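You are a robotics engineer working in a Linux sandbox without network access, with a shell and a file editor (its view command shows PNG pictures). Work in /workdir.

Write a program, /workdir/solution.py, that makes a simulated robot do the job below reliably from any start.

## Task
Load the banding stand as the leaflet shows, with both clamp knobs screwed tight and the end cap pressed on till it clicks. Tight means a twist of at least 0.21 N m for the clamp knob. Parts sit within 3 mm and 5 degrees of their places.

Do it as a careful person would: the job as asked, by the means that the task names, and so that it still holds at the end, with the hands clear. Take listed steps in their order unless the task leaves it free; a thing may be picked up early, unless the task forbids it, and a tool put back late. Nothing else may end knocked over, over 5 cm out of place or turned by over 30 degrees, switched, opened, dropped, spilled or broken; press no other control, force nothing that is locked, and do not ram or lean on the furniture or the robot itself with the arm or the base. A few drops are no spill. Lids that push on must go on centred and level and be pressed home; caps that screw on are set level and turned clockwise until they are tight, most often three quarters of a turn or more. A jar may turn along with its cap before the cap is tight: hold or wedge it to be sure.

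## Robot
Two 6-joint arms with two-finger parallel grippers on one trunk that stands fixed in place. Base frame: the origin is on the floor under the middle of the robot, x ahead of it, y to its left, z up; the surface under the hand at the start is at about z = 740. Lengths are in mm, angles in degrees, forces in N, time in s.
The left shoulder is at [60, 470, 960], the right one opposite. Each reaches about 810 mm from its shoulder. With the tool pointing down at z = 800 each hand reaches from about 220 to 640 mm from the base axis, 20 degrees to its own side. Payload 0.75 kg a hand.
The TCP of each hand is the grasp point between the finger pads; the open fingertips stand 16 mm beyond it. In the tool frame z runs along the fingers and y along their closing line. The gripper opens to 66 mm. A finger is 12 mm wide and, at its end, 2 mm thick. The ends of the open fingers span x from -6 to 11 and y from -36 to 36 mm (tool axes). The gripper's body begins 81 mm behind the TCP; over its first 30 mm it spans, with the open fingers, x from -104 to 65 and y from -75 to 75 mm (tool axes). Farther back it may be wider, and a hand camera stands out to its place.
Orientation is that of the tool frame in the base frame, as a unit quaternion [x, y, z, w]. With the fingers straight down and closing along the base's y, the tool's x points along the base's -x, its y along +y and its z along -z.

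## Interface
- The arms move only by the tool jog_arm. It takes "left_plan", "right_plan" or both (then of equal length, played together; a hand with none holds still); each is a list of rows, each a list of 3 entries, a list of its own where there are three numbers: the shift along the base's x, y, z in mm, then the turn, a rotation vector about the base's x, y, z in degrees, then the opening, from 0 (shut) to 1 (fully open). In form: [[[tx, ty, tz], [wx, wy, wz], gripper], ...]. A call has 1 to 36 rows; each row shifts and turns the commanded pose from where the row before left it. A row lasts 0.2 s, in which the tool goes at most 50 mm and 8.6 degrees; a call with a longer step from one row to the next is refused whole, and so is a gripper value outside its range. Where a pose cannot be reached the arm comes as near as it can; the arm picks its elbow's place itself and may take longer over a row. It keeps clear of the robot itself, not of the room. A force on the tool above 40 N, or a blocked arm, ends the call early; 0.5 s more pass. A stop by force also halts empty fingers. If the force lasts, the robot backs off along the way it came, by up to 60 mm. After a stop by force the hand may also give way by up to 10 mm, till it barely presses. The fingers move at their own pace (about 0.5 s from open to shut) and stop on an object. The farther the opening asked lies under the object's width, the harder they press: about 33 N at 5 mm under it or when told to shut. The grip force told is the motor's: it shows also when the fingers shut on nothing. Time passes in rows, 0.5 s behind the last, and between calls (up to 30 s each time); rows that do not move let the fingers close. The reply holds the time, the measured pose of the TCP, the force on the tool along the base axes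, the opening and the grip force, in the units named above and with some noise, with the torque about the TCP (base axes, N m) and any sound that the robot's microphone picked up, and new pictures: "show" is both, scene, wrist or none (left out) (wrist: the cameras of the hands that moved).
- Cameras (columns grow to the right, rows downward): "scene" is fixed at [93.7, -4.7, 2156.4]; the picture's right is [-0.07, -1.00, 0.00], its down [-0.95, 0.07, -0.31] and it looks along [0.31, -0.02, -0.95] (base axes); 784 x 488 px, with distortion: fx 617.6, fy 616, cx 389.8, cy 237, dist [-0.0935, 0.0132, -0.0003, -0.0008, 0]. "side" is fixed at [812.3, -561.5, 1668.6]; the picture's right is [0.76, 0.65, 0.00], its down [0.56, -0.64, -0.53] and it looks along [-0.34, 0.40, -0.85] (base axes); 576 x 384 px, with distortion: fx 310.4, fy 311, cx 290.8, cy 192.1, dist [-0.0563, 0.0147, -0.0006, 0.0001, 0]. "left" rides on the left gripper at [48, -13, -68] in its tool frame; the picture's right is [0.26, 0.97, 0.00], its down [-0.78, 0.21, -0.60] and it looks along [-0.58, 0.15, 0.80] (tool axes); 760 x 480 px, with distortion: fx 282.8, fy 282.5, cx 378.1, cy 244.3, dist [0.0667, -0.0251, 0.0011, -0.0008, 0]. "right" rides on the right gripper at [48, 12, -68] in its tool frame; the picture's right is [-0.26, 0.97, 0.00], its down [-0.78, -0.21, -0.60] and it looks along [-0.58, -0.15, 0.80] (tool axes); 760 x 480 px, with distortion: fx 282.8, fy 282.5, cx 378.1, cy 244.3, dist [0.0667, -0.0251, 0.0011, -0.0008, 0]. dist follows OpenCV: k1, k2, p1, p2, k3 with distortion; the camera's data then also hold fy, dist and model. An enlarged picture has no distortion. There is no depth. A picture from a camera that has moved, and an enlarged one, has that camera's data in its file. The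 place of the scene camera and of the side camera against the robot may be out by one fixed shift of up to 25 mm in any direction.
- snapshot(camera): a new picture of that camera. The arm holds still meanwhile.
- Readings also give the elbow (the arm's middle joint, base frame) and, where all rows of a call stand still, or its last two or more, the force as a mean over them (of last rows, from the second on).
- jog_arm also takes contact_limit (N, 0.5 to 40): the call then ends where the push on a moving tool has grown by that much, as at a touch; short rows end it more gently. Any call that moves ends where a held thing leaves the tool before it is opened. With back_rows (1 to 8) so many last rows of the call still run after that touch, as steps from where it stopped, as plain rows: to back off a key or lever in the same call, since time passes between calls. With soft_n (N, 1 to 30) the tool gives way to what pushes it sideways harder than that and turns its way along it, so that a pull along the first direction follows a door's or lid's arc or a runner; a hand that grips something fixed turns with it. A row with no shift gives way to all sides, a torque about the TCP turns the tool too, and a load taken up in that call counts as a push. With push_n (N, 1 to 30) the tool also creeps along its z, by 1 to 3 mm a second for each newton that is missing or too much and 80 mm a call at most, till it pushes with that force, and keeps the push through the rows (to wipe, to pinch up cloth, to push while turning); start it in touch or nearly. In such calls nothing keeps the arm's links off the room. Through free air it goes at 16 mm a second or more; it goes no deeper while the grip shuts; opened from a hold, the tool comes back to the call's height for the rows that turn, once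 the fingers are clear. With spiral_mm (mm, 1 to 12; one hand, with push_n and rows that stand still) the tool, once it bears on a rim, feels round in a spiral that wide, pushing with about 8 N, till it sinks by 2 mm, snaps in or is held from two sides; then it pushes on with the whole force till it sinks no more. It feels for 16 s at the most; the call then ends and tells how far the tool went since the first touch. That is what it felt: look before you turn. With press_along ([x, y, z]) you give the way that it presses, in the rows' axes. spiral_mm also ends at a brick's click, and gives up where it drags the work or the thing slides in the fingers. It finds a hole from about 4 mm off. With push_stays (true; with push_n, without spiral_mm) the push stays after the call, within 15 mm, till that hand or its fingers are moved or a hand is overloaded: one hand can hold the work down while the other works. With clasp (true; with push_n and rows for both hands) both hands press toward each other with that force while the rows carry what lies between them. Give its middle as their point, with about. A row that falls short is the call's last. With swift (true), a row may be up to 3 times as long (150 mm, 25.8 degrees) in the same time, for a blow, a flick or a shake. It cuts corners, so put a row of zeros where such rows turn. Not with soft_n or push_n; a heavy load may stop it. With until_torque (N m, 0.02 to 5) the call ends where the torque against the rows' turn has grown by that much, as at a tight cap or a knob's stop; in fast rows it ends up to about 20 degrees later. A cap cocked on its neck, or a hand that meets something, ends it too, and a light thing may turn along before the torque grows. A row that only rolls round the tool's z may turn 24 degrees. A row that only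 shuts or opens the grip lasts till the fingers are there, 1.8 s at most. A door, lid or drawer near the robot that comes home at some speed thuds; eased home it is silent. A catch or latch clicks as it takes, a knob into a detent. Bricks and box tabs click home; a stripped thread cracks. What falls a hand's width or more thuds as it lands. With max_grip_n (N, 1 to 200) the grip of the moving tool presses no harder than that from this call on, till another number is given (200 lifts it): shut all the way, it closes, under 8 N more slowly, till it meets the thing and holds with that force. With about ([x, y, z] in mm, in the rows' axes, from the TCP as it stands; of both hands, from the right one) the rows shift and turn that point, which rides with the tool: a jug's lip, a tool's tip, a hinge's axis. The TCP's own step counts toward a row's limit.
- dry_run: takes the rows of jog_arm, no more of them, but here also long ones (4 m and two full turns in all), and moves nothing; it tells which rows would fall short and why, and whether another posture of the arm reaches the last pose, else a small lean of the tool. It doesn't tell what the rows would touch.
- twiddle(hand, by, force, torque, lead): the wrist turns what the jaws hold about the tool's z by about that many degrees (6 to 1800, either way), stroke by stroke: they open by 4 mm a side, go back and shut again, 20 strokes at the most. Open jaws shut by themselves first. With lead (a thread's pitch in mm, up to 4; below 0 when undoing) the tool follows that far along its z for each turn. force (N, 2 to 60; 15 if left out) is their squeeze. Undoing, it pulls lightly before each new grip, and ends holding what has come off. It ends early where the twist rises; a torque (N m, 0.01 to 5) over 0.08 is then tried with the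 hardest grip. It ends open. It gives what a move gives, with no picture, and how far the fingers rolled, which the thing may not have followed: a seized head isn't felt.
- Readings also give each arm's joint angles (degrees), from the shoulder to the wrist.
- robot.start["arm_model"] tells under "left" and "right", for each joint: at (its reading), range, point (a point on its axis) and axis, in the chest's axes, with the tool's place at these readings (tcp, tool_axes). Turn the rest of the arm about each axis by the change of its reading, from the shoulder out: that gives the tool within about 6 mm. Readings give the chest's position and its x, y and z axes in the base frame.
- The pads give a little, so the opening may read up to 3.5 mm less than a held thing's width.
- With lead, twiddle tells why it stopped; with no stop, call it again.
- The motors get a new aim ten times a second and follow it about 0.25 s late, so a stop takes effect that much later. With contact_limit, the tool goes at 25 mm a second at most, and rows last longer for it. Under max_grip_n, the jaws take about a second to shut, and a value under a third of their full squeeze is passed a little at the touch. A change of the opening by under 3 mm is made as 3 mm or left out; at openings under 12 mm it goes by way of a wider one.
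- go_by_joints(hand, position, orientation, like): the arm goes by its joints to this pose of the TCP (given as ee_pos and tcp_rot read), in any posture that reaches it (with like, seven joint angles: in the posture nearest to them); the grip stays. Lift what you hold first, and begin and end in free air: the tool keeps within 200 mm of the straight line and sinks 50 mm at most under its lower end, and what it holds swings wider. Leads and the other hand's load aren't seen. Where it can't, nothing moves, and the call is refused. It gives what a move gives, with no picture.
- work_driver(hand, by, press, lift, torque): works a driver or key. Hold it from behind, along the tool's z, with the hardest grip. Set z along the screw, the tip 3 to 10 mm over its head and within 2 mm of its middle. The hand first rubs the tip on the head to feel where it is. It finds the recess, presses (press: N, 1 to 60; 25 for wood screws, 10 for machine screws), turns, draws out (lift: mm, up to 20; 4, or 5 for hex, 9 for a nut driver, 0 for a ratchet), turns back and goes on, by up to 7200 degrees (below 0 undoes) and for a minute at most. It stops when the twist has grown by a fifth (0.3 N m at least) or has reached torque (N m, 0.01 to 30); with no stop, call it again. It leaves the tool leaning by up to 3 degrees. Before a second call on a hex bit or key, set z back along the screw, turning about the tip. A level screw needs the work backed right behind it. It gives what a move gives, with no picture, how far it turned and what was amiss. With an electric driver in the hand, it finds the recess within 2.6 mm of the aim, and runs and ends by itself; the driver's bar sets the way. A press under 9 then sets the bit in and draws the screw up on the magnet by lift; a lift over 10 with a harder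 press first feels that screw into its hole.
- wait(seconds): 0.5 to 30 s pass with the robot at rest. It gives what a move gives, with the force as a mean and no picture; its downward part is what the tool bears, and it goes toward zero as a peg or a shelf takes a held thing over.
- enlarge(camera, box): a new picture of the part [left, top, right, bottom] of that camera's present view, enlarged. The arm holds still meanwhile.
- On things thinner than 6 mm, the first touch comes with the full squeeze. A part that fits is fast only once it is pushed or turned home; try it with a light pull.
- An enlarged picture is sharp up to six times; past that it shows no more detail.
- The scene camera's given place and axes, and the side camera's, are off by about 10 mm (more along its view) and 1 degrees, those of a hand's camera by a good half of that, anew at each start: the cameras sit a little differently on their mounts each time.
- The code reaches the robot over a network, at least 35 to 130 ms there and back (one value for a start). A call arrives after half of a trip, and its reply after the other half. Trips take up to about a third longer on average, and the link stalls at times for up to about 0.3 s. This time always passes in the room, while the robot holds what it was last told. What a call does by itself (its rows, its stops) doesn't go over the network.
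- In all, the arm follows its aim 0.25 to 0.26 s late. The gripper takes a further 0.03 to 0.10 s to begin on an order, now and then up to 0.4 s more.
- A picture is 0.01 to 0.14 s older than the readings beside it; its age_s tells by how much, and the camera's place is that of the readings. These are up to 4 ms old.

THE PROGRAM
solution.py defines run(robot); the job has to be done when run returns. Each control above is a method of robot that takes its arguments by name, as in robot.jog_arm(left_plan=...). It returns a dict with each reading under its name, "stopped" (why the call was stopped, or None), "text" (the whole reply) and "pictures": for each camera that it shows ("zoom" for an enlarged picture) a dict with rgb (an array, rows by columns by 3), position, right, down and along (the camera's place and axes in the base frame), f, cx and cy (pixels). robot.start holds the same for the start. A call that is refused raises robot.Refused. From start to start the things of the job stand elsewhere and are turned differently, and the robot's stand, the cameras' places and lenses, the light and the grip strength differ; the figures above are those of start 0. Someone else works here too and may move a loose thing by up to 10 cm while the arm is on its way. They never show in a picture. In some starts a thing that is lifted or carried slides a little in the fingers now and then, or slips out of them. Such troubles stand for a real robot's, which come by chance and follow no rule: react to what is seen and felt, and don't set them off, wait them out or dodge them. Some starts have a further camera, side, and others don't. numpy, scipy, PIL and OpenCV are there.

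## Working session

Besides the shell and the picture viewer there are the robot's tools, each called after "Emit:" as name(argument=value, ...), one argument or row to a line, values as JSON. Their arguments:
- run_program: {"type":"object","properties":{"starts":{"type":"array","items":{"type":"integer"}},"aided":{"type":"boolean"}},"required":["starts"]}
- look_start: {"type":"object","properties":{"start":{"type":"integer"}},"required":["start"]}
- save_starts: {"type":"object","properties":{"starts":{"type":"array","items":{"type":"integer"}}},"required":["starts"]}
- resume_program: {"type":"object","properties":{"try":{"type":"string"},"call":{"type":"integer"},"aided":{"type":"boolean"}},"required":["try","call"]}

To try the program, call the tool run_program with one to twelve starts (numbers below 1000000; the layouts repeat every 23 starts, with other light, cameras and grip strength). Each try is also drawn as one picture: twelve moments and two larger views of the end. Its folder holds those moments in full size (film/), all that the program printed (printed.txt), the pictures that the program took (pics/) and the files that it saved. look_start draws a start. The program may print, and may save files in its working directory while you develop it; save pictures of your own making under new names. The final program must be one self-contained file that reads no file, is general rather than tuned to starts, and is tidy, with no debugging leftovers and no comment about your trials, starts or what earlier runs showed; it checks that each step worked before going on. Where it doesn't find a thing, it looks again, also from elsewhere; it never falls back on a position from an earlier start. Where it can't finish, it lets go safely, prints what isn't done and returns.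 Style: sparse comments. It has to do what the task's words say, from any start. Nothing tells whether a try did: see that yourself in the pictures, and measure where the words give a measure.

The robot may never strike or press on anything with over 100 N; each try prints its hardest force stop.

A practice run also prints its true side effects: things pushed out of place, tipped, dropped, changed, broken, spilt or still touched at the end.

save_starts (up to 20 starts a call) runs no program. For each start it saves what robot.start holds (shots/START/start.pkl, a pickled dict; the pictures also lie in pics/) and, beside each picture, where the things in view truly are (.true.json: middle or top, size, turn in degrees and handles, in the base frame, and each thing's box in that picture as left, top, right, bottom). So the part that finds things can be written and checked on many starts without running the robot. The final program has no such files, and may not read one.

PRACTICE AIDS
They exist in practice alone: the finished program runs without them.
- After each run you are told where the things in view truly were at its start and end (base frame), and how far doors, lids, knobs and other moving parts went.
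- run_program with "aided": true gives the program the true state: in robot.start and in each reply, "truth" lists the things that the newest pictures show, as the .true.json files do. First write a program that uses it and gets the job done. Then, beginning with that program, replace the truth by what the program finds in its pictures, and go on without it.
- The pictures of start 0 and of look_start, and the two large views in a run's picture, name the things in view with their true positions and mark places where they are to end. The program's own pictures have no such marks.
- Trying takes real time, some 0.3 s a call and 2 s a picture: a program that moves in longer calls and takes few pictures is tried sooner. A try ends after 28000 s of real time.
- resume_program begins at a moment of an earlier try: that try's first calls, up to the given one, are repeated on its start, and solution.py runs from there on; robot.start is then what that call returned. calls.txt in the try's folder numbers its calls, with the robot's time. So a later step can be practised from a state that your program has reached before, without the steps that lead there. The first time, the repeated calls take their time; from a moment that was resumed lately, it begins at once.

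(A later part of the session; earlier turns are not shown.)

```bash
cd /workdir && cat lib/d_arm.py lib/e_scene.py
```

```text
# ---------------------------------------------------------------- arm control

PLAY, PLAY_UNDER_LOAD = np.array([0.09, 0.03, 0.42, 0.18, 0.19, 0.19]), np.array([0, 0.78, 0, 0, 0, 0])
SAG = np.array([0.0, 1.25, 0.7, 6.0, 3.2, 0.0])
GIVE_PER_NEWTON = 0.22
LEAST_STEP = np.array([0.08, 0.1, 0.15, 0.3, 0.2, 0.3])
RUN_UP = np.array([0.5, 1.0, 1.4, 1.5, 1.6, 1.5])


def gravity_load(side, q, beyond_wrist=70.0):
    """The lever, in half metres, of a downward force about each joint."""
    elbow, wrist, _ = arm_frames(side, q)
    mass = apply(wrist, [beyond_wrist, 0, 0])
    axes = [UP, elbow[:3, 1], elbow[:3, 1], elbow[:3, 0], (wrist @ turn(x=-q[5]))[:3, 1], UP]
    pivots = [SHOULDER[side], SHOULDER[side], elbow[:3, 3]] + [wrist[:3, 3]] * 3
    return (np.cross(UP, mass - pivots) * axes).sum(1) / 500


def swing(start, end, pace=1.0):
    count = max(1, math.ceil(np.max(np.abs(end - start) / [3.5, 3.5, 5, 7, 7, 7]) / pace))
    return [start + (end - start) * (i + 1) / count for i in range(count)]


def within_limits(q):
    return q is not None and np.all((q > JOINT_LOW) & (q < JOINT_HIGH))


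class Arm:
    """Works in true joint angles and allows for misreadings, sag and friction."""

    def __init__(self, robot, side):
        self.robot, self.side = robot, side
        self.offset = Unknown([2, 1, 1, 4, 3, 4])
        self.flex = Unknown([0.01, 0.4, 0.6, 1.5, 1.5, 0.01])
        self.footing = Unknown([3, 3, 4, 0.4, 0.4])
        self.errors = [self.offset, self.flex, self.footing]
        self.eye = Unknown([8, 8, 8, 0.6, 0.6, 0.6])
        self.play = np.zeros(6)
        self.opening, self.level, self.held, self.heard = FULL_OPENING, 110.0, None, ""
        self.note(robot.start)
        self.aim, self.landings = self.command_for(self.q), 0
        picture = robot.snapshot(camera=side)["pictures"][side]
        self.mount = inverse(forward(side, self.reading)) @ camera_pose(picture)

    def note(self, reply):
        key = self.side + "_"
        tool = shift(*reply[key + "ee_pos"])
        tool[:3, :3] = Rotation.from_quat(reply[key + "tcp_rot"]).as_matrix()
        self.reading = solve_joints(self.side, tool, reply[key + "joint angles"][5] < 0)
        self.width = reply[key + "width"]
        self.force = np.array(reply[key + "contact_force"])
        self.torque = np.array(reply[key + "wrist_torque"])
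        self.heard += reply.get("heard") or ""

    def misreading(self, q):
        return self.offset.x + self.flex.x * gravity_load(self.side, q)

    @property
    def q(self):
        return self.reading + self.misreading(self.reading)

    @property
    def tool(self):
        return self.forward(self.q)

    def base(self):
        return shift(*self.footing.x[:3]) @ turn_about(SHOULDER[self.side], [*self.footing.x[3:], 0])

    def forward(self, q):
        return self.base() @ forward(self.side, q)

    def solve(self, tool):
        return solve_joints(self.side, inverse(self.base()) @ tool)

    def lens(self):
        return shift(*self.eye.x[:3]) @ self.mount @ turn(*self.eye.x[3:])

    def command_for(self, q):
        return forward(self.side, q - self.misreading(q) - SAG * gravity_load(self.side, q) + self.play)

    def rows_to(self, goal):
        move, spin = step_between(self.aim, goal)
        count = max(1, math.ceil(max(norm(move) / 48, norm(spin) / 8.3)))
        self.aim = goal
        return [[(move / count).tolist(), (spin / count).tolist(), self.opening / FULL_OPENING]] * count

    def follow(self, path, rest=0, touching=False, **options):
        """Runs along joint poses; returns why it was stopped, if it was."""
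        rows, before = [], self.q
        idle = np.abs(np.array([before, *path]) - before).max(0) < LEAST_STEP
        path = [np.where(idle, before, q) for q in path]
        for last, q in zip([before] + path, path):
            play = (PLAY + PLAY_UNDER_LOAD * gravity_load(self.side, q)) * np.where(idle, 0.3, 1)
            self.play = np.clip(self.play + 8 * (q - last), -play, play)
            rows += self.rows_to(self.command_for(q))
        rows += self.rows_to(self.aim) * rest
        for first in range(0, len(rows), 36):
            reply = self.robot.jog_arm(**{self.side + "_plan": rows[first:first + 36]}, show="none", **options)
            self.note(reply)
            if reply.get("heard"): log("HEARD", reply["heard"])  #D
            if reply["stopped"]:
                break
        if reply["stopped"]:
            self.aim, self.landings = self.command_for(self.q), 0
            log("STOP", reply["stopped"][:100])  #D
        elif not touching:
            self.aim = blend(self.aim, self.command_for(self.q), max(0.35, 1 / (1.3 + self.landings)))
            self.landings += 1
        if self.held and not self.grasps(self.held):
            raise Trouble(f"the {self.held.name} slipped out of the fingers")
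        return reply["stopped"]

    def grasps(self, part):
        return -6 < self.width - GRIPS[part.name].width < 3.5

    def pushing(self, q, force):
        return q + GIVE_PER_NEWTON * force * gravity_load(self.side, q, HAND)

    def move(self, path, rest=0):
        if self.follow(path, rest):
            raise Astray("the arm was stopped on its way")

    def grip(self):
        self.opening = 0.0
        self.follow([], rest=1, touching=True)

    def release(self, opening):
        """Takes the strain off the arm, then opens the fingers."""
        self.follow([self.q], touching=True)
        self.opening = min(opening, FULL_OPENING)
        self.follow([], rest=1, touching=True)

    def look(self):
        return View(self, self.robot.snapshot(camera=self.side)["pictures"][self.side])

    def magnify(self, view, point, times):
        half = view.size / (2 * times)
        middle = np.clip(view.project(point), half, view.size - half)
        frame = [int(edge) for edge in (*middle - half, *middle + half)]
        return View(self, self.robot.enlarge(camera=self.side, box=frame)["pictures"]["zoom"])

    def line(self, goal, pace=20.0, start=None):
        start = self.tool if start is None else start
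        move, spin = step_between(start, goal)
        count = max(1, math.ceil(max(norm(move) / pace, norm(spin) / 6)))
        return self.through([blend(start, goal, (i + 1) / count) for i in range(count)])

    def through(self, tools):
        path = [self.solve(tool) for tool in tools]
        if any(q is None for q in path):
            raise Trouble("a pose is out of reach")
        return path

    def raised(self, q, height):
        tool = self.forward(q)
        rise = max(0.0, height - tool[2, 3])
        straight = self.solve(shift(z=rise) @ tool)
        if within_limits(straight) and np.abs(straight - q).max() < 60:
            return straight
        return q - np.array([0, 1, 0, 0, 0, 0]) * rise / norm((tool[:3, 3] - SHOULDER[self.side])[:2]) / DEG

    def run_up(self, goal):
        """A path to a pose on which every joint arrives moving as it will when the hand goes further down."""
        q, above = self.through([goal, shift(z=12) @ goal])
        way = q - above
        way = np.where(way < -0.01, -1, 1) * np.maximum(np.abs(way), RUN_UP)
        return swing(self.q, q - way, 0.4) + [q - way * share for share in (1, 0.6, 0.25, 0)]


# ---------------------------------------------------------------- finding things

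MAP_STEP = 4
FLAT = (30, 30, 0.3, 0.2, 0.2, 5)
LYING = (30, 30, 0.7, 3, 3, 10)
LOOSE = (30, 30, 2, 5, 5, 5)


def top_view(views, grid, feature):
    """Mean over the views of a picture feature at the points of a level grid."""
    total = weights = 0
    for view in views:
        pixels = view.project(grid)
        weight = view.sample(view.clear_area, pixels) * (250 / np.linalg.norm(grid - view.pose[:3, 3], axis=-1)) ** 3
        total, weights = total + weight * feature(view, pixels), weights + weight
    return (total / (weights + 0.02)).astype(np.float32)


def tint(view, pixels):
    tones = view.sample(view.tones, pixels).astype(np.float32)
    return tones / tones.sum(-1, keepdims=True)


def busyness(view, pixels):
    """High where edges of several directions lie close together."""
    edges = view.edges.astype(np.float32) / 127
    amount = cv2.blur(np.linalg.norm(edges, axis=-1), (25, 25)) - np.linalg.norm(cv2.blur(edges, (25, 25)), axis=-1)
    return view.sample(amount, pixels)


def oddness_map(views):
    """From above: 0 where the bare table shows, up to 1 elsewhere."""
    grid, usual = table_grid(MAP_STEP, TABLE + 9), {}
    for view in views:
        pixels = view.project(grid[10:-15:4, 45:-45:4])
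        usual.setdefault(view.arm, []).append(tint(view, pixels)[view.sample(view.clear_area, pixels)])
    for arm, tints in usual.items():
        tints = np.vstack(tints)
        usual[arm] = np.median(tints[tints[:, 1] >= np.median(tints[:, 1])], 0)
    return top_view(views, grid, lambda v, p: np.minimum(np.linalg.norm(tint(v, p) - usual[v.arm], axis=-1) / 0.015, 1))


def find_slabs(views, wanted):
    """Finds plates as rectangles of another colour than the table's."""
    step, odd = MAP_STEP, oddness_map(views)
    grid = table_grid(step, TABLE + 9)
    ticks = np.arange(-46, 47) * step
    around = np.stack([*np.meshgrid(ticks, ticks, indexing="ij"), np.zeros((93, 93))], -1)
    found = []
    for kinds in wanted:
        shape, options = kinds[0], []
        for yaw in range(0, 180, 2):
            outside = (np.abs(apply(turn(z=-yaw), around)[..., :2]) - shape.half).max(-1)
            kernel = -np.sign(outside) * (np.abs(outside) < 14) + 0.1 * (outside < 0)
            score = cv2.filter2D(odd - 0.5, -1, kernel.astype(np.float32), borderType=cv2.BORDER_CONSTANT)
            for other in found:
                score[np.linalg.norm(grid - other.middle, axis=-1) < 150] = -1e9
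            options.append((score.max(), *grid[np.unravel_index(score.argmax(), score.shape)][:2], yaw))
        _, x, y, yaw = max(options)
        near = best_views(views, np.array([x, y, TABLE]), 7)
        body = Body(shape, shift(x, y, TABLE) @ turn(z=yaw))
        fit_outlines([(view, body) for view in near], [body.change], [6, 4, 2.5, 1.5])
        ways = [Body(way, body.pose @ turn(z=yaw)) for way in kinds for yaw in (0, 180)]
        found.append(max(ways, key=lambda way: sum(
            slide_to_edges(Body(pin, way.pose @ shift(*at)), best_views(views, apply(way.pose, at + pin.middle), 6), 3)
            * pin.height for pin, at in way.shape.pins)))
    return found


def overlap(body, other):
    return isinstance(other.shape, Round) and not other.held and other.tilt < 45 and \
        norm((body.middle - other.middle)[:2]) < 0.8 * (body.shape.radius + other.shape.radius)


class Scene:
    def __init__(self):
        self.stand = self.cluttered = None
        self.slabs, self.parts, self.loaded = [], [], []

    def bodies(self, without=None):
        return [body for body in self.slabs + self.parts if body is not without]

    def ground(self, points, margin=0.0):
        """Height of the table, board or plate under each point."""
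        points = np.asarray(points, float)
        height = np.full(points.shape[:-1], TABLE)
        for slab in self.slabs:
            on = (np.abs(apply(inverse(slab.pose), points)[..., :2]) < slab.shape.half + margin).all(-1)
            height = np.where(on, TABLE + slab.shape.height, height)
        return height

    def resting_poses(self, shape, spot, upset):
        """The ways a part can rest near a spot, each with the freedom to leave it in a fit."""
        def posed(rotation, floor):
            lowest = min(z * rotation[2, 2] - r * norm(rotation[2, :2]) for r, z in shape.profile)
            return shift(*spot[:2] - apply(rotation, shape.middle)[:2], floor - lowest) @ rotation

        ways = [np.eye(4)] + [turn(x=180)] * (upset and not shape.reversible)
        for floor in {float(self.ground(spot, margin)) for margin in (-8, 8)}:
            for way in ways:
                yield posed(way, floor), FLAT
            if shape.height > (0.9 if upset else 1.5) * shape.radius:
                for yaw in range(0, 180 if shape.reversible else 360, 12 if shape.height > 50 else 20):
                    yield posed(turn(z=yaw) @ turn(y=90), floor), LYING
            if upset and shape.radius > 20 and not shape.reversible:
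                lean = 118 if shape.profile[0][0] == shape.radius else 62
                for yaw in range(0, 360, 20):
                    yield posed(turn(z=yaw) @ turn(y=lean), floor), LOOSE
        for slab in self.slabs:
            local = apply(inverse(slab.pose), spot)[:2]
            beyond = local - np.clip(local, 8 - slab.shape.half, slab.shape.half - 8)
            if 0 < norm(beyond) < shape.radius + 14 + shape.height / 4:
                hinge = np.cross(UP, slab.pose[:3, :2] @ unit(beyond))
                for lean, way in itertools.product((9, 15, 22) if shape.radius > 20 else (18, 28, 38), ways):
                    yield posed(turn(*hinge * lean) @ way, TABLE), LOOSE

    def likely_spots(self, views, others, colour, bore, radius, height, around=None, reach=0.0):
        step = MAP_STEP
        grid = table_grid(step, TABLE + 3 + height)
        if around is not None:
            grid = grid[np.abs(grid[:, 0, 0] - around[0]) < reach][:, np.abs(grid[0, :, 1] - around[1]) < reach]
        score = top_view(views, grid, (lambda v, p: v.coloured(v.sample(v.hsv, p), colour)) if colour else busyness)
        out = np.hypot(*np.mgrid[-12:13, -12:13]) * step
        face, halo = (out < radius) & (out > bore - 6), np.abs(out - radius - 10) < 7
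        score = cv2.filter2D(score, -1, face / face.sum() - 0.7 * halo / halo.sum())
        for other in others:
            if isinstance(other.shape, Round) and not other.held:
                score[np.linalg.norm((grid - other.middle)[..., :2], axis=-1) < other.shape.radius + 5] = 0
        least = 0.2 * score.max()
        for _ in range(10 if colour in (None, BLACK) else 4):
            if score.max() <= max(least, 0.005):
                break
            spot = grid[np.unravel_index(score.argmax(), score.shape)]
            score[np.linalg.norm(grid - spot, axis=-1) < radius + 8] = 0
            yield spot

    def find(self, name, views, others, upset=False, **region):
        """The best match for a part that none of the other bodies explains, and its quality."""
        shape, trials, best = SHAPES[name], [], (None, 0.0)
        signs = [(shape.colour, shape.bore, shape.radius, min(shape.height, 40 if shape.colour else 20))]
        if name == "film reel":
            signs = signs * upset + [(CARDBOARD, 0, 22, shape.height)]
        for spot in [spot for sign in signs for spot in self.likely_spots(views, others, *sign, **region)]:
            near, poses = best_views(views, (spot + [*spot[:2], TABLE]) / 2, 5), []
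            for pose, freedom in self.resting_poses(shape, spot, upset):
                body = Body(shape, pose, freedom, name)
                score = slide_to_edges(body, near, 9 + shape.extent / 4 if shape.colour else 21, others)
                if not any(overlap(body, other) for other in others):
                    poses.append((score, body, near))
            trials += sorted(poses, key=lambda trial: -trial[0])[:3]
        for _, body, near in sorted(trials, key=lambda trial: -trial[0])[:5 if shape.colour else 10]:
            fit_outlines([(view, body) for view in near], [body.change], [2.5, 1.5, 1, 0.7], others)
            quality = match_quality(body, near, others) * (1.0 if body.tilt < 2 else 0.95)
            if quality > best[1]:
                best = body, quality
        return best

    def survey(self, arms, views):
        for arm in arms:
            own = [view for view in views if view.arm is arm]
            calibrate_lens(arm, own)
            arm.level = table_level(own)
        calibrate_by_colours(arms, views)
        self.slabs = find_slabs(views, [BOARDS, BOARDS, [STAND]])
        self.stand = self.slabs[-1]
        self.adjust(arms, views, [4, 3, 2, 1.2])
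        self.cluttered = cv2.blur(oddness_map(views), (21, 21))
        self.take_stock(views, 0.55)
        self.adjust(arms, views, [1.2, 0.8, 0.6])
        self.take_stock(views, 0.5)

    def revise(self, views):
        """Checks all things against new views, and seeks those that are not where they were."""
        def stays(body):
            return self.confirm(body, best_views(views, body.middle, 6), 8, body.change.spread, 0.3)

        if not all([stays(slab) for slab in self.slabs]):
            self.slabs = find_slabs(views, [BOARDS, BOARDS, [self.stand.shape]])
            self.stand = self.slabs[-1]
            for slab in self.slabs:
                stays(slab)
        self.cluttered = cv2.blur(oddness_map(views), (21, 21))
        self.parts = [part for part in self.parts if stays(part)]
        self.take_stock(views, 0.55, True)

    def find_on_post(self, name, views, foot, length):
        """The best match for a part anywhere along a post, and its quality."""
        others = self.bodies()
        trials = [Body(SHAPES[name], shift(*foot + z * UP), (3, 3, 3, 8, 8, 1), name) for z in np.arange(0, length + 3, 2)]
        trials = sorted(trials, key=lambda body: -slide_to_edges(body, views, 7.5, others))[:4]
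        for body in trials:
            fit_outlines([(view, body) for view in views], [body.change], [2.5, 1.5, 1, 0.7, 0.5], others)
        return max(((body, match_quality(body, views, others)) for body in trials), key=lambda pair: pair[1])

    def missing(self):
        names = list(SHAPES) + ["clamp knob"]
        for part in self.parts + self.loaded:
            names.remove(part.name)
        return names

    def count_as_loaded(self, part, at):
        self.parts.remove(part)
        self.loaded.append(part)
        self.stand.shape = self.stand.shape.with_pin(part.shape, at)

    def take_stock(self, views, least, upset=False):
        for name in self.missing():
            body, quality = self.find(name, views, self.bodies(), upset)
            if quality > least:
                self.parts.append(body)

    def confirm(self, body, views, reach, spread, least=0.4):
        """Corrects a body's pose from close views; tells whether it is there."""
        others, trials = self.bodies(body), []
        for slide in (False, True):
            trial = Body(body.shape, body.pose, spread, held=body.held)
            if slide:
                slide_to_edges(trial, views, reach, others, 0.75)
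            fit_outlines([(view, trial) for view in views], [trial.change], [1.2, 0.8, 0.5, 0.4], others)
            trials.append((match_quality(trial, views, others) - 0.03 * slide, trial.pose))
        quality, pose = max(trials, key=lambda trial: trial[0])
        log("confirm", body.name, round(quality, 2), *step_between(body.pose, pose))  #D
        if quality > least:
            body.place(pose)
        return quality > least

    def free_spots(self, without):
        grid = table_grid(MAP_STEP, TABLE)
        spots = grid[::8, ::8][self.cluttered[::8, ::8] < 0.45]
        spots = spots[(spots[:, 0] > 280) & (spots[:, 0] < 460) & (self.ground(spots, 45) == TABLE)]
        for part in self.parts:
            if part is not without:
                spots = spots[np.linalg.norm((spots - part.middle)[:, :2], axis=1) > part.shape.extent + 55]
        return spots

    def adjust(self, arms, views, reaches):
        """Fits the arms' errors and the poses of all things to all views at once."""
        pairs = [(view, body) for view in views for body in self.bodies()
                 if body in self.slabs or view.inside(view.project(body.middle))]
        pairs += [(view, Body(view.fingers, np.eye(4), held=True)) for view in views if view.fingers.width > 15]
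        unknowns = [unknown for arm in arms for unknown in arm.errors]
        unknowns += [view.slack for view in views] + [body.change for body in self.bodies()]
        unknowns += [arm.eye for arm in arms if self.parts]
        fit_outlines(pairs, unknowns, reaches, self.parts)
```

```bash
cd /workdir && cat lib/f_plan.py; cat devtail.py devlog.py build.py sm.sh
```

```text
# ---------------------------------------------------------------- planning

# width between the pads, height of the lowest fingertip corner over the part's underside, length in touch
Grip = collections.namedtuple("Grip", "width low length")
GRIPS = {
    "brake disc": Grip(44, 1.3, 6), "keeper disc": Grip(58, 1.3, 6),
    "yellow hub": Grip(36.6, 10.5, 10), "green hub": Grip(36.6, 12, 17), "blue hub": Grip(58, 10, 14),
    "film reel": Grip(56, 70, 25), "paper roll": Grip(56, 7, 22),
    "guide roller": Grip(22, 74, 25), "spacer sleeve": Grip(22, 7, 22),
    "clamp knob": Grip(31.4, 3.5, 11), "end cap": Grip(18, 2.5, 9),
}
HAND_BOXES = np.array([[[-36, -75, -97], [32, 75, -81]], [[-42, -45, -200], [42, 45, -97]],
                       [[36, -28, -100], [66, 28, -62]], [[-104, -23, -135], [-30, 23, -99]]], float)
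CARRIAGE = box((-24, 24), (0, 32), (-85, -62))
JAW_PLANES = [planes_of(piece) for piece in (FINGER, KNUCKLE, CARRIAGE)]
HAND_CORNERS = np.vstack([box(*limits.T) for limits in HAND_BOXES])
LEANS = 0, 10, 18, 25, 31, 37, 43
KNOB, CAP = "clamp knob", "end cap"
KNOB_OPENING, ARC_STEP = 48.0, 5
Hold = collections.namedtuple("Hold", "cost tool opening")
Transfer = collections.namedtuple("Transfer", "cost arm source target goal")


def grasp_pose(name, lean):
    """The tool in the part's frame, leaning so far from the part's axis."""
    grip, height = GRIPS[name], SHAPES[name].height
    pad = np.array([3.15 + 5.15 * math.sin(2 * lean * DEG), 0, 16 - grip.length / 6 - 4 * (60 < abs(lean) < 120)])
    tool = turn(y=180 - lean) @ shift(*-pad)
    tips = apply(tool, FINGER[:2])[:, 2]
    if abs(lean) <= 60:
        return shift(z=grip.low - tips.min()) @ tool
    return shift(z=height / 2 if abs(lean) < 120 else height - 2 - tips.max()) @ tool


def distance_to_segment(points, a, b):
    along = np.clip((points - a) @ (b - a) / ((b - a) @ (b - a)), 0, 1)
    return np.linalg.norm(points - a - along[:, None] * (b - a), axis=1)


class Obstacles:
    """Tells how much room an arm has to spare."""

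    def __init__(self, scene, without=None):
        self.scene = scene
        self.points = np.vstack([apply(body.pose, body.shape.skin(5.0)) for body in scene.bodies(without) if not body.held])
        self.leaflet = max([scene.stand.middle[0] + 170] + [p.middle[0] + 45 for p in scene.parts if not p.held])

    @staticmethod
    def hand_room(local, width):
        jaw = np.stack([local[:, 0], np.abs(local[:, 1]) - width / 2, local[:, 2]], 1)
        jaw = jaw[(np.abs(jaw - [0, 15, -35]) < [55, 45, 80]).all(1)]
        rooms = [(jaw @ planes[:, :3].T + planes[:, 3]).max(1).min(initial=30) - need
                 for planes, need in zip(JAW_PLANES, (1.5, 3, 4))]
        local = local[local[:, 2] < -30]
        outside = np.maximum(HAND_BOXES[:, :1] - local, local - HAND_BOXES[:, 1:]).clip(0)
        return min(*rooms, math.sqrt((outside ** 2).sum(-1).min(initial=1200)) - 5)

    def room(self, arm, q, width, held=None):
        elbow, wrist, tool = arm.base() @ arm_frames(arm.side, q)
        points = self.points[np.abs(self.points[:, :2] - (tool[:2, 3] + wrist[:2, 3]) / 2).max(1) < 260]
        rooms = [self.hand_room(apply(inverse(tool), points), width),
                 distance_to_segment(points[::3], wrist[:3, 3], elbow[:3, 3]).min(initial=99) - 58]
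        corners = apply(tool, HAND_CORNERS)
        tips = apply(tool, np.vstack([(np.vstack([FINGER, KNUCKLE]) + [0, width / 2, 0]) * [1, s, 1] for s in (-1, 1)]))
        rooms += [(corners[:, 2] - self.scene.ground(corners)).min() - 5,
                  20 * ((tips[:, 2] - self.scene.ground(tips)).min() - 0.2),
                  (self.leaflet + 0.15 * (corners[:, 2] - TABLE) - corners[:, 0])[corners[:, 2] < TABLE + 290].min(initial=99),
                  corners[corners[:, 2] < TABLE + 200, 0].min(initial=999) - 200]
        if held:
            local, shape = apply(inverse(tool @ held.pose), points), held.shape
            rooms.append(np.maximum(np.hypot(local[:, 0], local[:, 1]) - shape.radius,
                                    np.abs(local[:, 2] - shape.height / 2) - shape.height / 2).min(initial=99) - 2)
            rim = apply(tool @ held.pose, np.vstack([ring(r, z, 20)[:, :3] for r, z in shape.profile]))
            rooms.append((rim[:, 2] - self.scene.ground(rim)).min() - 2)
        return min(rooms)

    def route(self, arm, goal):
        """A joint path to the goal, over the things in between."""
        start, width, options = arm.q, max(arm.width, arm.opening), []
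        first, last = (self.room(arm, q, width, arm.held) for q in (start, goal))
        for height in TABLE + np.array([0, 70, 110, 150, 190, 230, 270, 320]):
            stops = [start, arm.raised(start, height), arm.raised(goal, height), goal]
            path = [q for a, b in zip(stops, stops[1:]) if np.abs(a - b).max() > 0.01 for q in swing(a, b)] or [goal]
            fine = np.array([(a + b) / 2 if half else b for a, b in zip([start] + path, path) for half in (1, 0)])
            spare = math.inf
            for i, q in enumerate(fine):
                need = min(16, first - 2 + 3 * i, last - 2 + 3 * (len(fine) - 1 - i))
                spare = min(spare, self.room(arm, q, width, arm.held) - need)
                if spare < -12:
                    break
            if spare >= 0:
                return path
            options.append((spare, path))
        spare, path = max(options, key=lambda option: option[0])
        if spare < -12:
            raise Trouble("no free way for the arm")
        return path


def posture_cost(q):
    return (max(0, 55 - q[2]) / 14) ** 2 + (max(0, 28 - q[4]) / 10) ** 2 + (q[3] / 80) ** 2 + (q[5] / 140) ** 4


def approach_poses(tool, part):
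    """Where the hand stops on its way to a grasp: for a first look, and just clear of the part."""
    axis = part.pose[:3, 2] * np.sign(part.pose[2, 2])
    axis = axis if axis[2] > 0.6 else unit(UP - tool[2, 1] * tool[:3, 1])
    top = max((apply(part.pose, ring(r, z, 20)[:, :3]) @ axis).max() for r, z in part.shape.profile)
    near = shift(*axis * (top - (apply(tool, FINGER[:2]) @ axis).min() + 3)) @ tool @ shift(z=-8)
    return [shift(z=10) @ near @ shift(z=-55), near]


def best_hold(arm, obstacles, tools, passage, widths):
    """The tool pose whose passage suits the arm best and leaves the most room."""
    rated, best = [], None
    for tool in tools:
        if tool[2, 2] > -0.55 or not within_limits(arm.solve(tool)):
            continue
        path = [arm.solve(pose) for pose in passage(tool)]
        if all(within_limits(q) for q in path) and np.abs(np.diff(path, axis=0)).max() < 45:
            lean = angle_between(tool[:3, 2], -UP)
            cost = max(map(posture_cost, path)) + ((lean - 15) / 28) ** 2 + (tool[2, 1] / 0.2) ** 2 + 2 * max(0, tool[2, 0])
            rated.append((cost, tool, path))
    for cost, tool, path in sorted(rated, key=lambda item: item[0]):
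        for rank, width in enumerate(widths):
            if best and cost + 0.7 * rank >= best.cost:
                break
            room = math.inf
            for q in path[::-1]:
                room = min(room, obstacles.room(arm, q, width))
                if room < 0:
                    break
            else:
                total = cost + 0.7 * rank + 3 * math.exp(-room / 3)
                if not best or total < best.cost:
                    best = Hold(total, tool, width)
    return best


def subdivided(poses, pace):
    out = poses[:1]
    for a, b in zip(poses, poses[1:]):
        count = max(1, math.ceil(norm(b[:3, 3] - a[:3, 3]) / pace))
        out += [shift(*(b - a)[:3, 3] * (i + 1) / count) @ a for i in range(count)]
    return out


class Place:
    """Where a part rests or is to rest; on a post, entry is the height it must come down from."""

    def __init__(self, name, pose, entry=None):
        self.part, self.entry, self.holds = Body(SHAPES[name], pose, FLAT, name), entry, {}

    def passage(self, tool):
        if self.entry is None:
            return subdivided(approach_poses(tool, self.part) + [tool], 30)
        above = shift(z=self.entry + 16) @ tool
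        return subdivided([shift(z=8) @ above @ shift(z=-18), above, tool], 30)

    def hold_with(self, arm, obstacles, grasps):
        width, pose = GRIPS[self.part.name].width, self.part.pose
        widths = sorted({min(width + spare, FULL_OPENING) for spare in (14, 7)}, reverse=True)
        tools = [pose @ turn(z=yaw) @ grasp for grasp in grasps for yaw in range(0, 360, 10)]
        return best_hold(arm, obstacles, tools, self.passage, widths)

    def hold(self, arm, obstacles, lean):
        if (arm, lean) not in self.holds:
            shape, grasp = self.part.shape, grasp_pose(self.part.name, lean)
            grasps = [grasp] + [turn_about(shape.middle, [180, 0, 0]) @ grasp] * (shape.reversible and self.part.tilt > 30)
            self.holds[arm, lean] = self.hold_with(arm, obstacles, grasps)
        return self.holds[arm, lean]


def turning_arc(arm, obstacles, point, lean):
    """The longest clockwise run of tool poses round a knob whose underside is at the point."""
    grasp, run, best, last = grasp_pose(KNOB, lean), [], [], None
    tools = [shift(*point) @ turn(z=-yaw) @ grasp for yaw in range(0, 360, ARC_STEP)]
    postures = [arm.solve(tool) for tool in tools]
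    free = [fit_to_turn(arm, obstacles, q) for q in postures]
    for tool, q, fit in 2 * list(zip(tools, postures, free)):
        if not fit or run and np.abs(q - last).max() > 2.4 * ARC_STEP:
            run = []
        if fit:
            run, last = run + [tool], q
        best = max(best, run, key=len)
    return best


def fit_to_turn(arm, obstacles, q):
    return within_limits(q) and q[2] > 36 and q[4] > 18 and obstacles.room(arm, q, KNOB_OPENING) > 1


def plan_transfer(scene, arms, part, start, seat):
    """The first pick-and-place of the cheapest way to the seat, by way of the table where need be."""
    obstacles, shape = Obstacles(scene, part), part.shape
    upright = part.tilt < 50
    leans = list(LEANS)
    if not upright:
        leans += [49, 55, 70, 90, 110, 131, 137, -37, -43, -49, -55, -131, -137]
    skin = shape.skin(4.0)
    leans = [lean for lean in leans
             if Obstacles.hand_room(apply(inverse(grasp_pose(part.name, lean)), skin), GRIPS[part.name].width + 7) > -0.5]

    @functools.cache
    def transfer(a, b):
        options = []
        for arm, lean in itertools.product(arms, leans):
            ends = [a, b] if b is not seat else [b, a]
            if all(end.hold(arm, obstacles, lean) for end in ends):
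                source, target = a.hold(arm, obstacles, lean), b.hold(arm, obstacles, lean)
                options.append(Transfer(source.cost + target.cost + 2, arm, source, target, b))
        return min(options, key=lambda option: option.cost, default=None)

    def cheapest(chains):
        rated = [(sum(transfer(*leg).cost for leg in zip(chain, chain[1:])), transfer(*chain[:2]))
                 for chain in chains if all(transfer(*leg) for leg in zip(chain, chain[1:]))]
        return min(rated, key=lambda item: item[0], default=(math.inf, None))

    def spots_near(*wishes):
        spots = scene.free_spots(part)
        return spots[sorted({np.linalg.norm(spots[:, :2] - wish, axis=1).argmin() for wish in wishes if len(spots)})]

    chains = [[start, seat]]
    if cheapest(chains)[0] > 7:
        side = np.sign(part.middle[1])
        stands = [Place(part.name, shift(*spot)) for spot in spots_near((340, 0), (300, 70), (300, -70), (370, 300 * side))]
        chains += [[start, stand, seat] for stand in stands]
        if cheapest(chains)[0] > 16:
            stops = list(stands)
            if not upright and shape.height > 0.9 * shape.radius:
                stops += [Place(part.name, shift(*spot + shape.radius * UP) @ turn(z=yaw) @ turn(y=90) @ shift(*-shape.middle))
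                          for spot in spots_near((380, 230 * side)) for yaw in range(0, 180 if shape.reversible else 360, 30)]
            chains += [[start, stop, stand, seat] for stop in stops for stand in stands if stop is not stand]
            chains += [[start, stop, seat] for stop in stops]
    cost, first = cheapest(chains)
    if first is None:
        raise Trouble(f"no way to grasp the {part.name}")
    log("plan", part.name, first.arm.side, round(cost, 1), "direct" if first.goal is seat else first.goal.part.middle, "tilt", round(part.tilt), *[(round(float(h.cost), 1), round(angle_between(h.tool[:3, 2], -UP)), first.arm.solve(h.tool).round().astype(int).tolist()) for h in (first.source, first.target)])  #D
    return first



# ======== practice only
import os, sys, pickle, time, traceback
np.set_printoptions(precision=1, suppress=True, linewidth=220)
cv2.setNumThreads(1)
_R = None; _LOG = None
def log(*a):
    print(getattr(_R, 'n', ''), *a, file=_LOG, flush=True)
class _P(pickle.Pickler):
    def persistent_id(s, o):
        if o is _R and o is not None: return ('robot',)
        if isinstance(o, type) and globals().get(o.__name__) is o and o.__module__ == Job.__module__: return ('cls', o.__name__)
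        if isinstance(o, Round):
            for k, v in SHAPES.items():
                if v is o: return ('shape', k)
class _U(pickle.Unpickler):
    def persistent_load(s, p): return _R if p[0] == 'robot' else globals()[p[1]] if p[0] == 'cls' else SHAPES[p[1]]
def checkpoint(job, tag, extra=None):
    log('==== CHECKPOINT', tag, 't', _R.last.get('t'), 'cpu', round(time.process_time()))
    if _LOG: _P(open(f'ck{_R.n}.pkl', 'wb')).dump((job, {k: v for k, v in (extra or {}).items() if k != 'self'}))
def restore(d, n): return _U(open(f'/workdir/runs/{d}/ck{n}.pkl', 'rb')).load()
def run(robot):
    global _R, _LOG
    _LOG = open('out.txt', 'w'); _R = Rec(robot, RESUME[1] if RESUME else 0)
    try:
        job, extra = restore(*RESUME) if RESUME else (Job(_R), {})
        if 'experiment' in globals(): experiment(job, _R, **extra)
        else: job.work()
        log('END t', _R.last.get('t'), 'cpu', round(time.process_time()))
    except Exception:
        log(traceback.format_exc()); print(traceback.format_exc()[-300:])
def tr(robot, *names, cam='right'):
    r = robot.snapshot(camera=cam)
    return [(t['name'][:7], t['centre'], t.get('tilt'), t.get('yaw')) for t in r.get('truth', []) if any(n in t['name'] for n in names)]
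def said(r): return [l[:200] for l in r['text'].splitlines() if not l.startswith(('t:','left_','right_','chest','left joints','right joints'))]
def truth(*names): return [(t['centre'], t['yaw']) for t in _R.last.get('truth', []) if any(n in t['name'] for n in names)]
import os, pickle, time, cv2, numpy as np
class Rec:
    def __init__(s, robot, first=0):
        s._r=robot; s.start=robot.start; s.Refused=robot.Refused; s.n=first; os.makedirs('log',exist_ok=True); s.truth={}
        s._save('start',{},robot.start)
    def _save(s,name,k,r):
        e=dict(r); e['pictures']={c:{**p,'rgb':cv2.imencode('.png',p['rgb'],[cv2.IMWRITE_PNG_COMPRESSION,1])[1]} for c,p in r.get('pictures',{}).items()}
        pickle.dump((name,k,e),open(f'log/{s.n:04d}.pkl','wb')); s.last=r
    def __getattr__(s,name):
        if name.startswith('_'): raise AttributeError(name)
        def f(**k):
            r=getattr(s._r,name)(**k); s.n+=1; s._save(name,k,r); return r
        return f
def load(path):
    name,k,e=pickle.load(open(path,'rb'))
    for p in e['pictures'].values(): p['rgb']=cv2.imdecode(p['rgb'],cv2.IMREAD_COLOR)
    return name,k,e
class End(BaseException): pass
class Replay:
    class Refused(Exception): pass
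    def __init__(s,d,n=0):
        s.d=d; s.n=n; s.start=s.last=load(f'{d}/log/{n:04d}.pkl')[2]
    def __getattr__(s,name):
        if name.startswith('_'): raise AttributeError(name)
        def f(**k):
            s.n+=1; p=f'{s.d}/log/{s.n:04d}.pkl'
            if not os.path.exists(p): raise End('end of log')
            nm,k0,e=load(p)
            if nm!=name or k0.get('show')!=k.get('show'): raise End(f'diverged at {s.n}: {nm} vs {name}')
            s.last=e; return e
        return f
import sys,glob,re
src=''.join(open(f).read() for f in sorted(glob.glob('/workdir/lib/*.py')))
a=sys.argv[1:]
if a[:1]==['final']: src=''.join(l for l in src.splitlines(True) if not l.rstrip().endswith('#D'))
else:
    src=src.replace('import collections\n','import os; os.environ["OPENBLAS_NUM_THREADS"]="1"\nimport collections\n',1)
    src+=open('/workdir/devlog.py').read()+open('/workdir/devtail.py').read()+f'RESUME={(a[0],int(a[1])) if a else None}\n'
    if len(a)>2: src+=open(a[2]).read()
compile(src,'solution.py','exec'); open('/workdir/solution.py','w').write(src)
for d in /workdir/runs/$1*; do echo "## $(basename $d)"; grep -E "survey|TROUBLE|LOOK_|REVISED|REFIT|HEARD|END|Error|Traceback|STOP${2:+|$2}" $d/out.txt | cut -c1-150; grep -v "^Trying" $d/printed.txt | tail -2; done
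```

```bash
cd /workdir && sed -n 1,290p lib/g_job.py
```

```text
# ---------------------------------------------------------------- the job

TALL, MIDDLE, SHORT = range(3)
# the leaflet's steps: part, post, height of its underside over the plate
LEAFLET = [
    ("spacer sleeve", SHORT, 0), ("brake disc", TALL, 0),
    ("green hub", SHORT, 30), ("yellow hub", TALL, 8),
    ("paper roll", SHORT, 38), ("film reel", TALL, 16),
    ("guide roller", MIDDLE, 0), ("keeper disc", SHORT, 68), ("blue hub", TALL, 100),
    (CAP, MIDDLE, 100.5), (KNOB, SHORT, 76), (KNOB, TALL, 124),
]
THREAD_PITCH, TIGHT = 1.25, 0.33
# poses of the left hand (point, azimuth, lean); the right hand takes their mirror images
PARK = (250, 400, 1050), 0, 0
SURVEY = [
    ((330, 330, 1100), 0, 10), ((310, 70, 1100), -15, 14), ((400, 110, 1050), -65, 25), ((410, 40, 980), -20, 3),
    ((500, 190, 970), 10, -3), ((400, 180, 1050), 70, 10), ((420, 250, 1010), 35, 30), ((430, 350, 970), -10, 0),
    ((560, 340, 980), 0, -3), ((520, 500, 1000), 5, 0), ((480, 430, 1050), -85, 28), ((570, 370, 975), -140, 0),
    ((480, 200, 980), -150, 5),
]
SURVEY_SHIFTS = (0, 0, 0), (-70, 40, 10), (40, -40, 0)


def screwed(tool, axis, angle):
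    return shift(z=-angle * THREAD_PITCH / 360) @ turn_about(axis, [0, 0, -angle]) @ tool


def clicked(arm):
    return "snap" in arm.heard or "click" in arm.heard


def mirrored(arm, point, azimuth, lean):
    sign = 1 if arm.side == "left" else -1
    return tool_pose(np.multiply(point, [1, sign, 1]), sign * azimuth, lean)


class Job:
    def __init__(self, robot):
        self.robot = robot
        self.arms = [Arm(robot, side) for side in SHOULDER]
        self.scene = Scene()
        self.last_seen = []

    # ------------------------------------------------------------ getting about

    def go(self, arm, tool):
        for other in self.arms:
            if other is not arm:
                self.park(other)
        arm.move(Obstacles(self.scene).route(arm, *arm.through([tool])), rest=1)

    def park(self, arm):
        goal = arm.solve(mirrored(arm, *PARK))
        if np.abs(goal - arm.q).max() > 12:
            arm.move(Obstacles(self.scene).route(arm, goal) if self.scene.stand else swing(arm.q, goal))

    def back_off(self, arm, part):
        far, near = approach_poses(arm.tool, part)
        arm.move(arm.line(near, 10) + arm.line(far, 20, near), rest=1)

    # ------------------------------------------------------------ looking

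    def overview(self, offset):
        views = []
        for arm in self.arms:
            for other in self.arms:
                self.park(other)
            for pose, opening in zip(SURVEY, itertools.cycle((66, 0, 66, 25))):
                goal = arm.solve(shift(*offset) @ mirrored(arm, *pose))
                if within_limits(goal):
                    arm.opening = opening
                    arm.move(swing(arm.q, goal), rest=2)
                    views.append(arm.look())
        return views

    def get_bearings(self):
        for offset in SURVEY_SHIFTS:
            self.scene, views = Scene(), self.overview(offset)
            try:
                self.scene.survey(self.arms, views)
            except Trouble:
                continue
            log("survey", self.scene.missing())  #D
            if len(self.scene.missing()) < 5:
                return self.chase_guesses(views)
        raise Trouble("the parts cannot be made out")

    def close_views(self, point, distance):
        """Pictures of a point from three sides."""
        arm = min(self.arms, key=lambda arm: norm(point - SHOULDER[arm.side]))
        obstacles, views = Obstacles(self.scene), []
        arm.opening = FULL_OPENING
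        for aside in (-50, 0, 50):
            azimuth = heading(point - SHOULDER[arm.side]) + aside
            for further, lean in itertools.product((0, 40, 90), (0, 10, 20, 30, 40, 50)):
                tool = tool_pose(point, azimuth, lean) @ shift(0.2 * distance - 20, 0, -distance - further)
                q = arm.solve(tool)
                if within_limits(q) and obstacles.room(arm, q, FULL_OPENING) > 18:
                    self.go(arm, tool)
                    views.append(arm.look())
                    break
        return views

    def look_for(self, name, around, reach):
        """Seeks a part near a point, at first from afar if the reach is wide."""
        scene = self.scene
        for distance in (230, 130) if reach > 40 else (130,):
            views = self.close_views(around, distance)
            body, quality = scene.find(name, views, scene.bodies(), True, around=around, reach=reach) if views else (None, 0)
            log("LOOK_FOR", name, distance, len(views), round(quality, 2), body and (body.middle, round(body.tilt)))  #D
            if quality < 0.2:
                return False
            around, reach = body.middle, 40
        if quality > 0.4:
            scene.parts.append(body)
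        return quality > 0.4

    def look_on_post(self, seat):
        foot = seat.part.pose[:3, 3]
        views = self.close_views(seat.part.middle + seat.entry * UP, 90 + seat.part.shape.height / 2)
        body, quality = self.scene.find_on_post(seat.part.name, views, foot, seat.entry) if views else (None, 0)
        log("LOOK_ON_POST", len(views), round(quality, 2), body and (body.middle - seat.part.middle, round(body.tilt)))  #D
        if quality > 0.45:
            self.scene.parts.append(body)
        return quality > 0.45

    def chase_guesses(self, views):
        scene = self.scene
        for name in scene.missing():
            refuted = []
            for _ in range(3):
                guess, quality = scene.find(name, views, scene.bodies() + refuted, True)
                if quality < 0.1 or self.look_for(name, guess.middle, 40):
                    break
                refuted.append(guess)

    def look_all_over(self, offset):
        views = self.overview(offset)
        self.scene.revise(views)
        log("REVISED", self.scene.missing())  #D
        self.chase_guesses(views)

    def lose_track(self, part):
        self.scene.parts.remove(part)
        self.last_seen.append((part.name, part.middle))

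    def locate(self, seat):
        """The part for a seat; whatever went out of sight is sought first."""
        scene, name, offsets = self.scene, seat.part.name, list(SURVEY_SHIFTS)
        while self.last_seen:
            lost, point = self.last_seen.pop()
            if not (lost == name and norm((point - seat.part.middle)[:2]) < 70 and self.look_on_post(seat)
                    or self.look_for(lost, np.array([*point[:2], TABLE + 15]), 150)):
                self.look_all_over(offsets[0])
        while not any(part.name == name for part in scene.parts):
            if not offsets:
                raise Lost(f"the {name} is nowhere to be seen")
            if not self.look_on_post(seat):
                self.look_all_over(offsets.pop())
        return min((part for part in scene.parts if part.name == name), key=lambda part: norm(part.middle - seat.part.middle))

    def check_resting(self, part, view):
        spread = (2, 2, 0.6, 0.3, 0.3, 3) if part.tilt < 3 else (2, 2, 0.8, 2, 2, 3)
        if not self.scene.confirm(part, [view], 7, spread, 0.35):
            self.lose_track(part)
            raise Trouble(f"the {part.name} is not where it was")

    def check_held(self, arm, view):
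        part, spread = arm.held, (3, 0.6, 3, 1.5, 6, 1.5)
        if not self.scene.confirm(part, [view], 7, spread, 0.5):
            trials = [Body(part.shape, turn_about([3, 0, 10], [0, pitch, 0]) @ part.pose, held=True)
                      for pitch in range(-40, 41, 4)]
            part.place(max(trials, key=lambda trial: slide_to_edges(trial, [view], 14, (), 0.75)).pose)
            if not self.scene.confirm(part, [view], 2, spread, 0.2):
                raise Trouble(f"the {part.name} cannot be made out in the fingers")

    def check_stand(self, view):
        if not self.scene.confirm(self.scene.stand, [view], 8, (1.5, 1.5, 0.4, 0.02, 0.02, 0.5), 0.28):
            raise Astray("the stand is not where it was")

    def check_on_post(self, part, view):
        self.check_stand(view)
        if not self.scene.confirm(part, [view], 3, (1, 1, 2, 1, 1, 1), 0.35):
            self.lose_track(part)
            raise Trouble(f"the {part.name} is not where it was let go")

    # ------------------------------------------------------------ handling

    def close_in(self, arm, part, tool, above, leeway):
        """Lowers the open fingers round a part and shuts them."""
        for attempt in range(6):
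            arm.follow(arm.line(above, 8) + arm.line(tool, 6, above), contact_limit=16)
            error = arm.tool[:3, 3] - tool[:3, 3]
            log("close_in", error, arm.force)  #D
            if abs(error[2]) < leeway + 0.2 * attempt and norm(error[:2]) < 2.2 + 0.3 * attempt:
                arm.grip()
                log("width", arm.width, GRIPS[part.name].width)  #D
                if arm.grasps(part):
                    return
                break
        self.lose_track(part)
        raise Trouble(f"the fingers missed the {part.name}")

    def pick(self, arm, part, place, hold):
        arm.opening = FULL_OPENING
        planned, tool = part.pose, hold.tool
        for stage in (0, 1):
            pose = approach_poses(tool, part)[stage]
            if stage:
                arm.opening = hold.opening
                arm.move(arm.line(pose), rest=2)
            else:
                self.go(arm, pose)
            self.check_resting(part, arm.look())
            tool = shift(*part.middle) @ turn(*aligning(planned[:3, 2], part.pose[:3, 2])) \
                @ shift(*-apply(planned, part.shape.middle)) @ hold.tool
        above = approach_poses(tool, part)[1] @ shift(z=8)
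        self.close_in(arm, part, tool, above, 0.7 + GRIPS[part.name].length / 9)
        part.place(inverse(arm.tool) @ part.pose)
        part.place(shift(y=-part.middle[1]) @ part.pose)
        arm.held, part.held = part, True
        if place.entry is None:
            arm.move(arm.line(shift(*unit((above - tool)[:3, 3]) * 32) @ arm.tool, 8), rest=1)
        elif arm.follow(arm.line(shift(z=place.entry + 16) @ arm.tool, 8), contact_limit=14):
            self.let_go(arm, hold.opening)
            raise Trouble(f"the {part.name} does not come off its post")
        self.check_held(arm, arm.look())

    def tool_for(self, arm, pose, like):
        """The tool pose that brings the held part onto a pose's axis, turned about it like the given one."""
        part = arm.held
        axis = (like @ part.pose)[:3, 2]
        wanted = pose[:3, 2] * (-1 if part.shape.reversible and axis @ pose[:3, 2] < 0 else 1)
        tool = turn(*aligning(axis, wanted)) @ like
        return shift(*apply(pose, part.shape.middle) - apply(tool, part.middle)) @ tool

    def refit(self, arm, place, hold):
        """The planned hold, or another if the part has slid in the fingers."""
        tool = self.tool_for(arm, place.part.pose, hold.tool)
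        if max(map(norm, step_between(hold.tool, tool))) > 6:
            hold = place.hold_with(arm, Obstacles(self.scene), [inverse(place.part.pose) @ tool])
            log("REFIT", hold and hold.cost)  #D
        if not hold:
            raise Trouble(f"the {arm.held.name} has slid too far in the fingers")
        return hold

    def let_go(self, arm, opening):
        part, arm.held = arm.held, None
        part.held = False
        part.place(arm.tool @ part.pose, FLAT)
        if part.shape.reversible and part.tilt > 90:
            part.place(part.pose @ turn_about(part.shape.middle, [180, 0, 0]))
        arm.release(opening)
        return part

    def lower(self, arm, tool, pace, force=0.0, **options):
        """Goes down towards a pose; returns how far the hand stays above it."""
        path = arm.line(tool, pace)
        arm.follow(path + [arm.pushing(path[-1], push) for push in np.arange(1, force + 0.1)], touching=True, **options)
        log("lower", force, step_between(tool, arm.tool)[0], arm.force, arm.width)  #D
        return arm.tool[2, 3] - tool[2, 3]

    def put_down(self, arm, place, hold):
        hold = self.refit(arm, place, hold)
        self.go(arm, shift(z=28) @ self.tool_for(arm, place.part.pose, hold.tool))
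        self.check_held(arm, arm.look())
        hold = self.refit(arm, place, hold)
        tool = self.tool_for(arm, place.part.pose, hold.tool)
        arm.move(arm.line(shift(z=8) @ tool, 10))
        if self.lower(arm, shift(z=-1) @ tool, 4) > 2.5:
            self.lower(arm, tool, 4, 1)
        part = self.let_go(arm, hold.opening)
        part.place(shift(*(part.middle - place.part.middle)[:2]) @ place.part.pose)
        arm.move(arm.line(shift(z=8) @ approach_poses(arm.tool, part)[1], 10))

    def set_aside(self, arm):
        """Puts the held part on the table, as nearly upright as the grasp allows."""
        part, spots = arm.held, self.scene.free_spots(arm.held)
        wish = mirrored(arm, (340, 130, TABLE), 0, 0)[:3, 3]
        spot = min(spots, key=lambda spot: norm(spot - wish), default=wish)
        tools = [tool_pose(spot + 30 * UP, heading(spot - SHOULDER[arm.side]), lean) for lean in range(-20, 45)]
        tool = min((tool for tool in tools if within_limits(arm.solve(tool))), default=tools[20],
                   key=lambda tool: abs(math.sin(2 * angle_between((tool @ part.pose)[:3, 2], UP) * DEG)))
        lowest = min(apply(tool @ part.pose, part.shape.skin(4.0))[:, 2].min(), apply(tool, FINGER)[:, 2].min())
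        tool = shift(z=TABLE - lowest) @ tool
        self.go(arm, shift(z=28) @ tool)
        self.lower(arm, tool, 6, contact_limit=12)
        self.lose_track(self.let_go(arm, arm.width + 16))

    def withdraw(self, arm):
```

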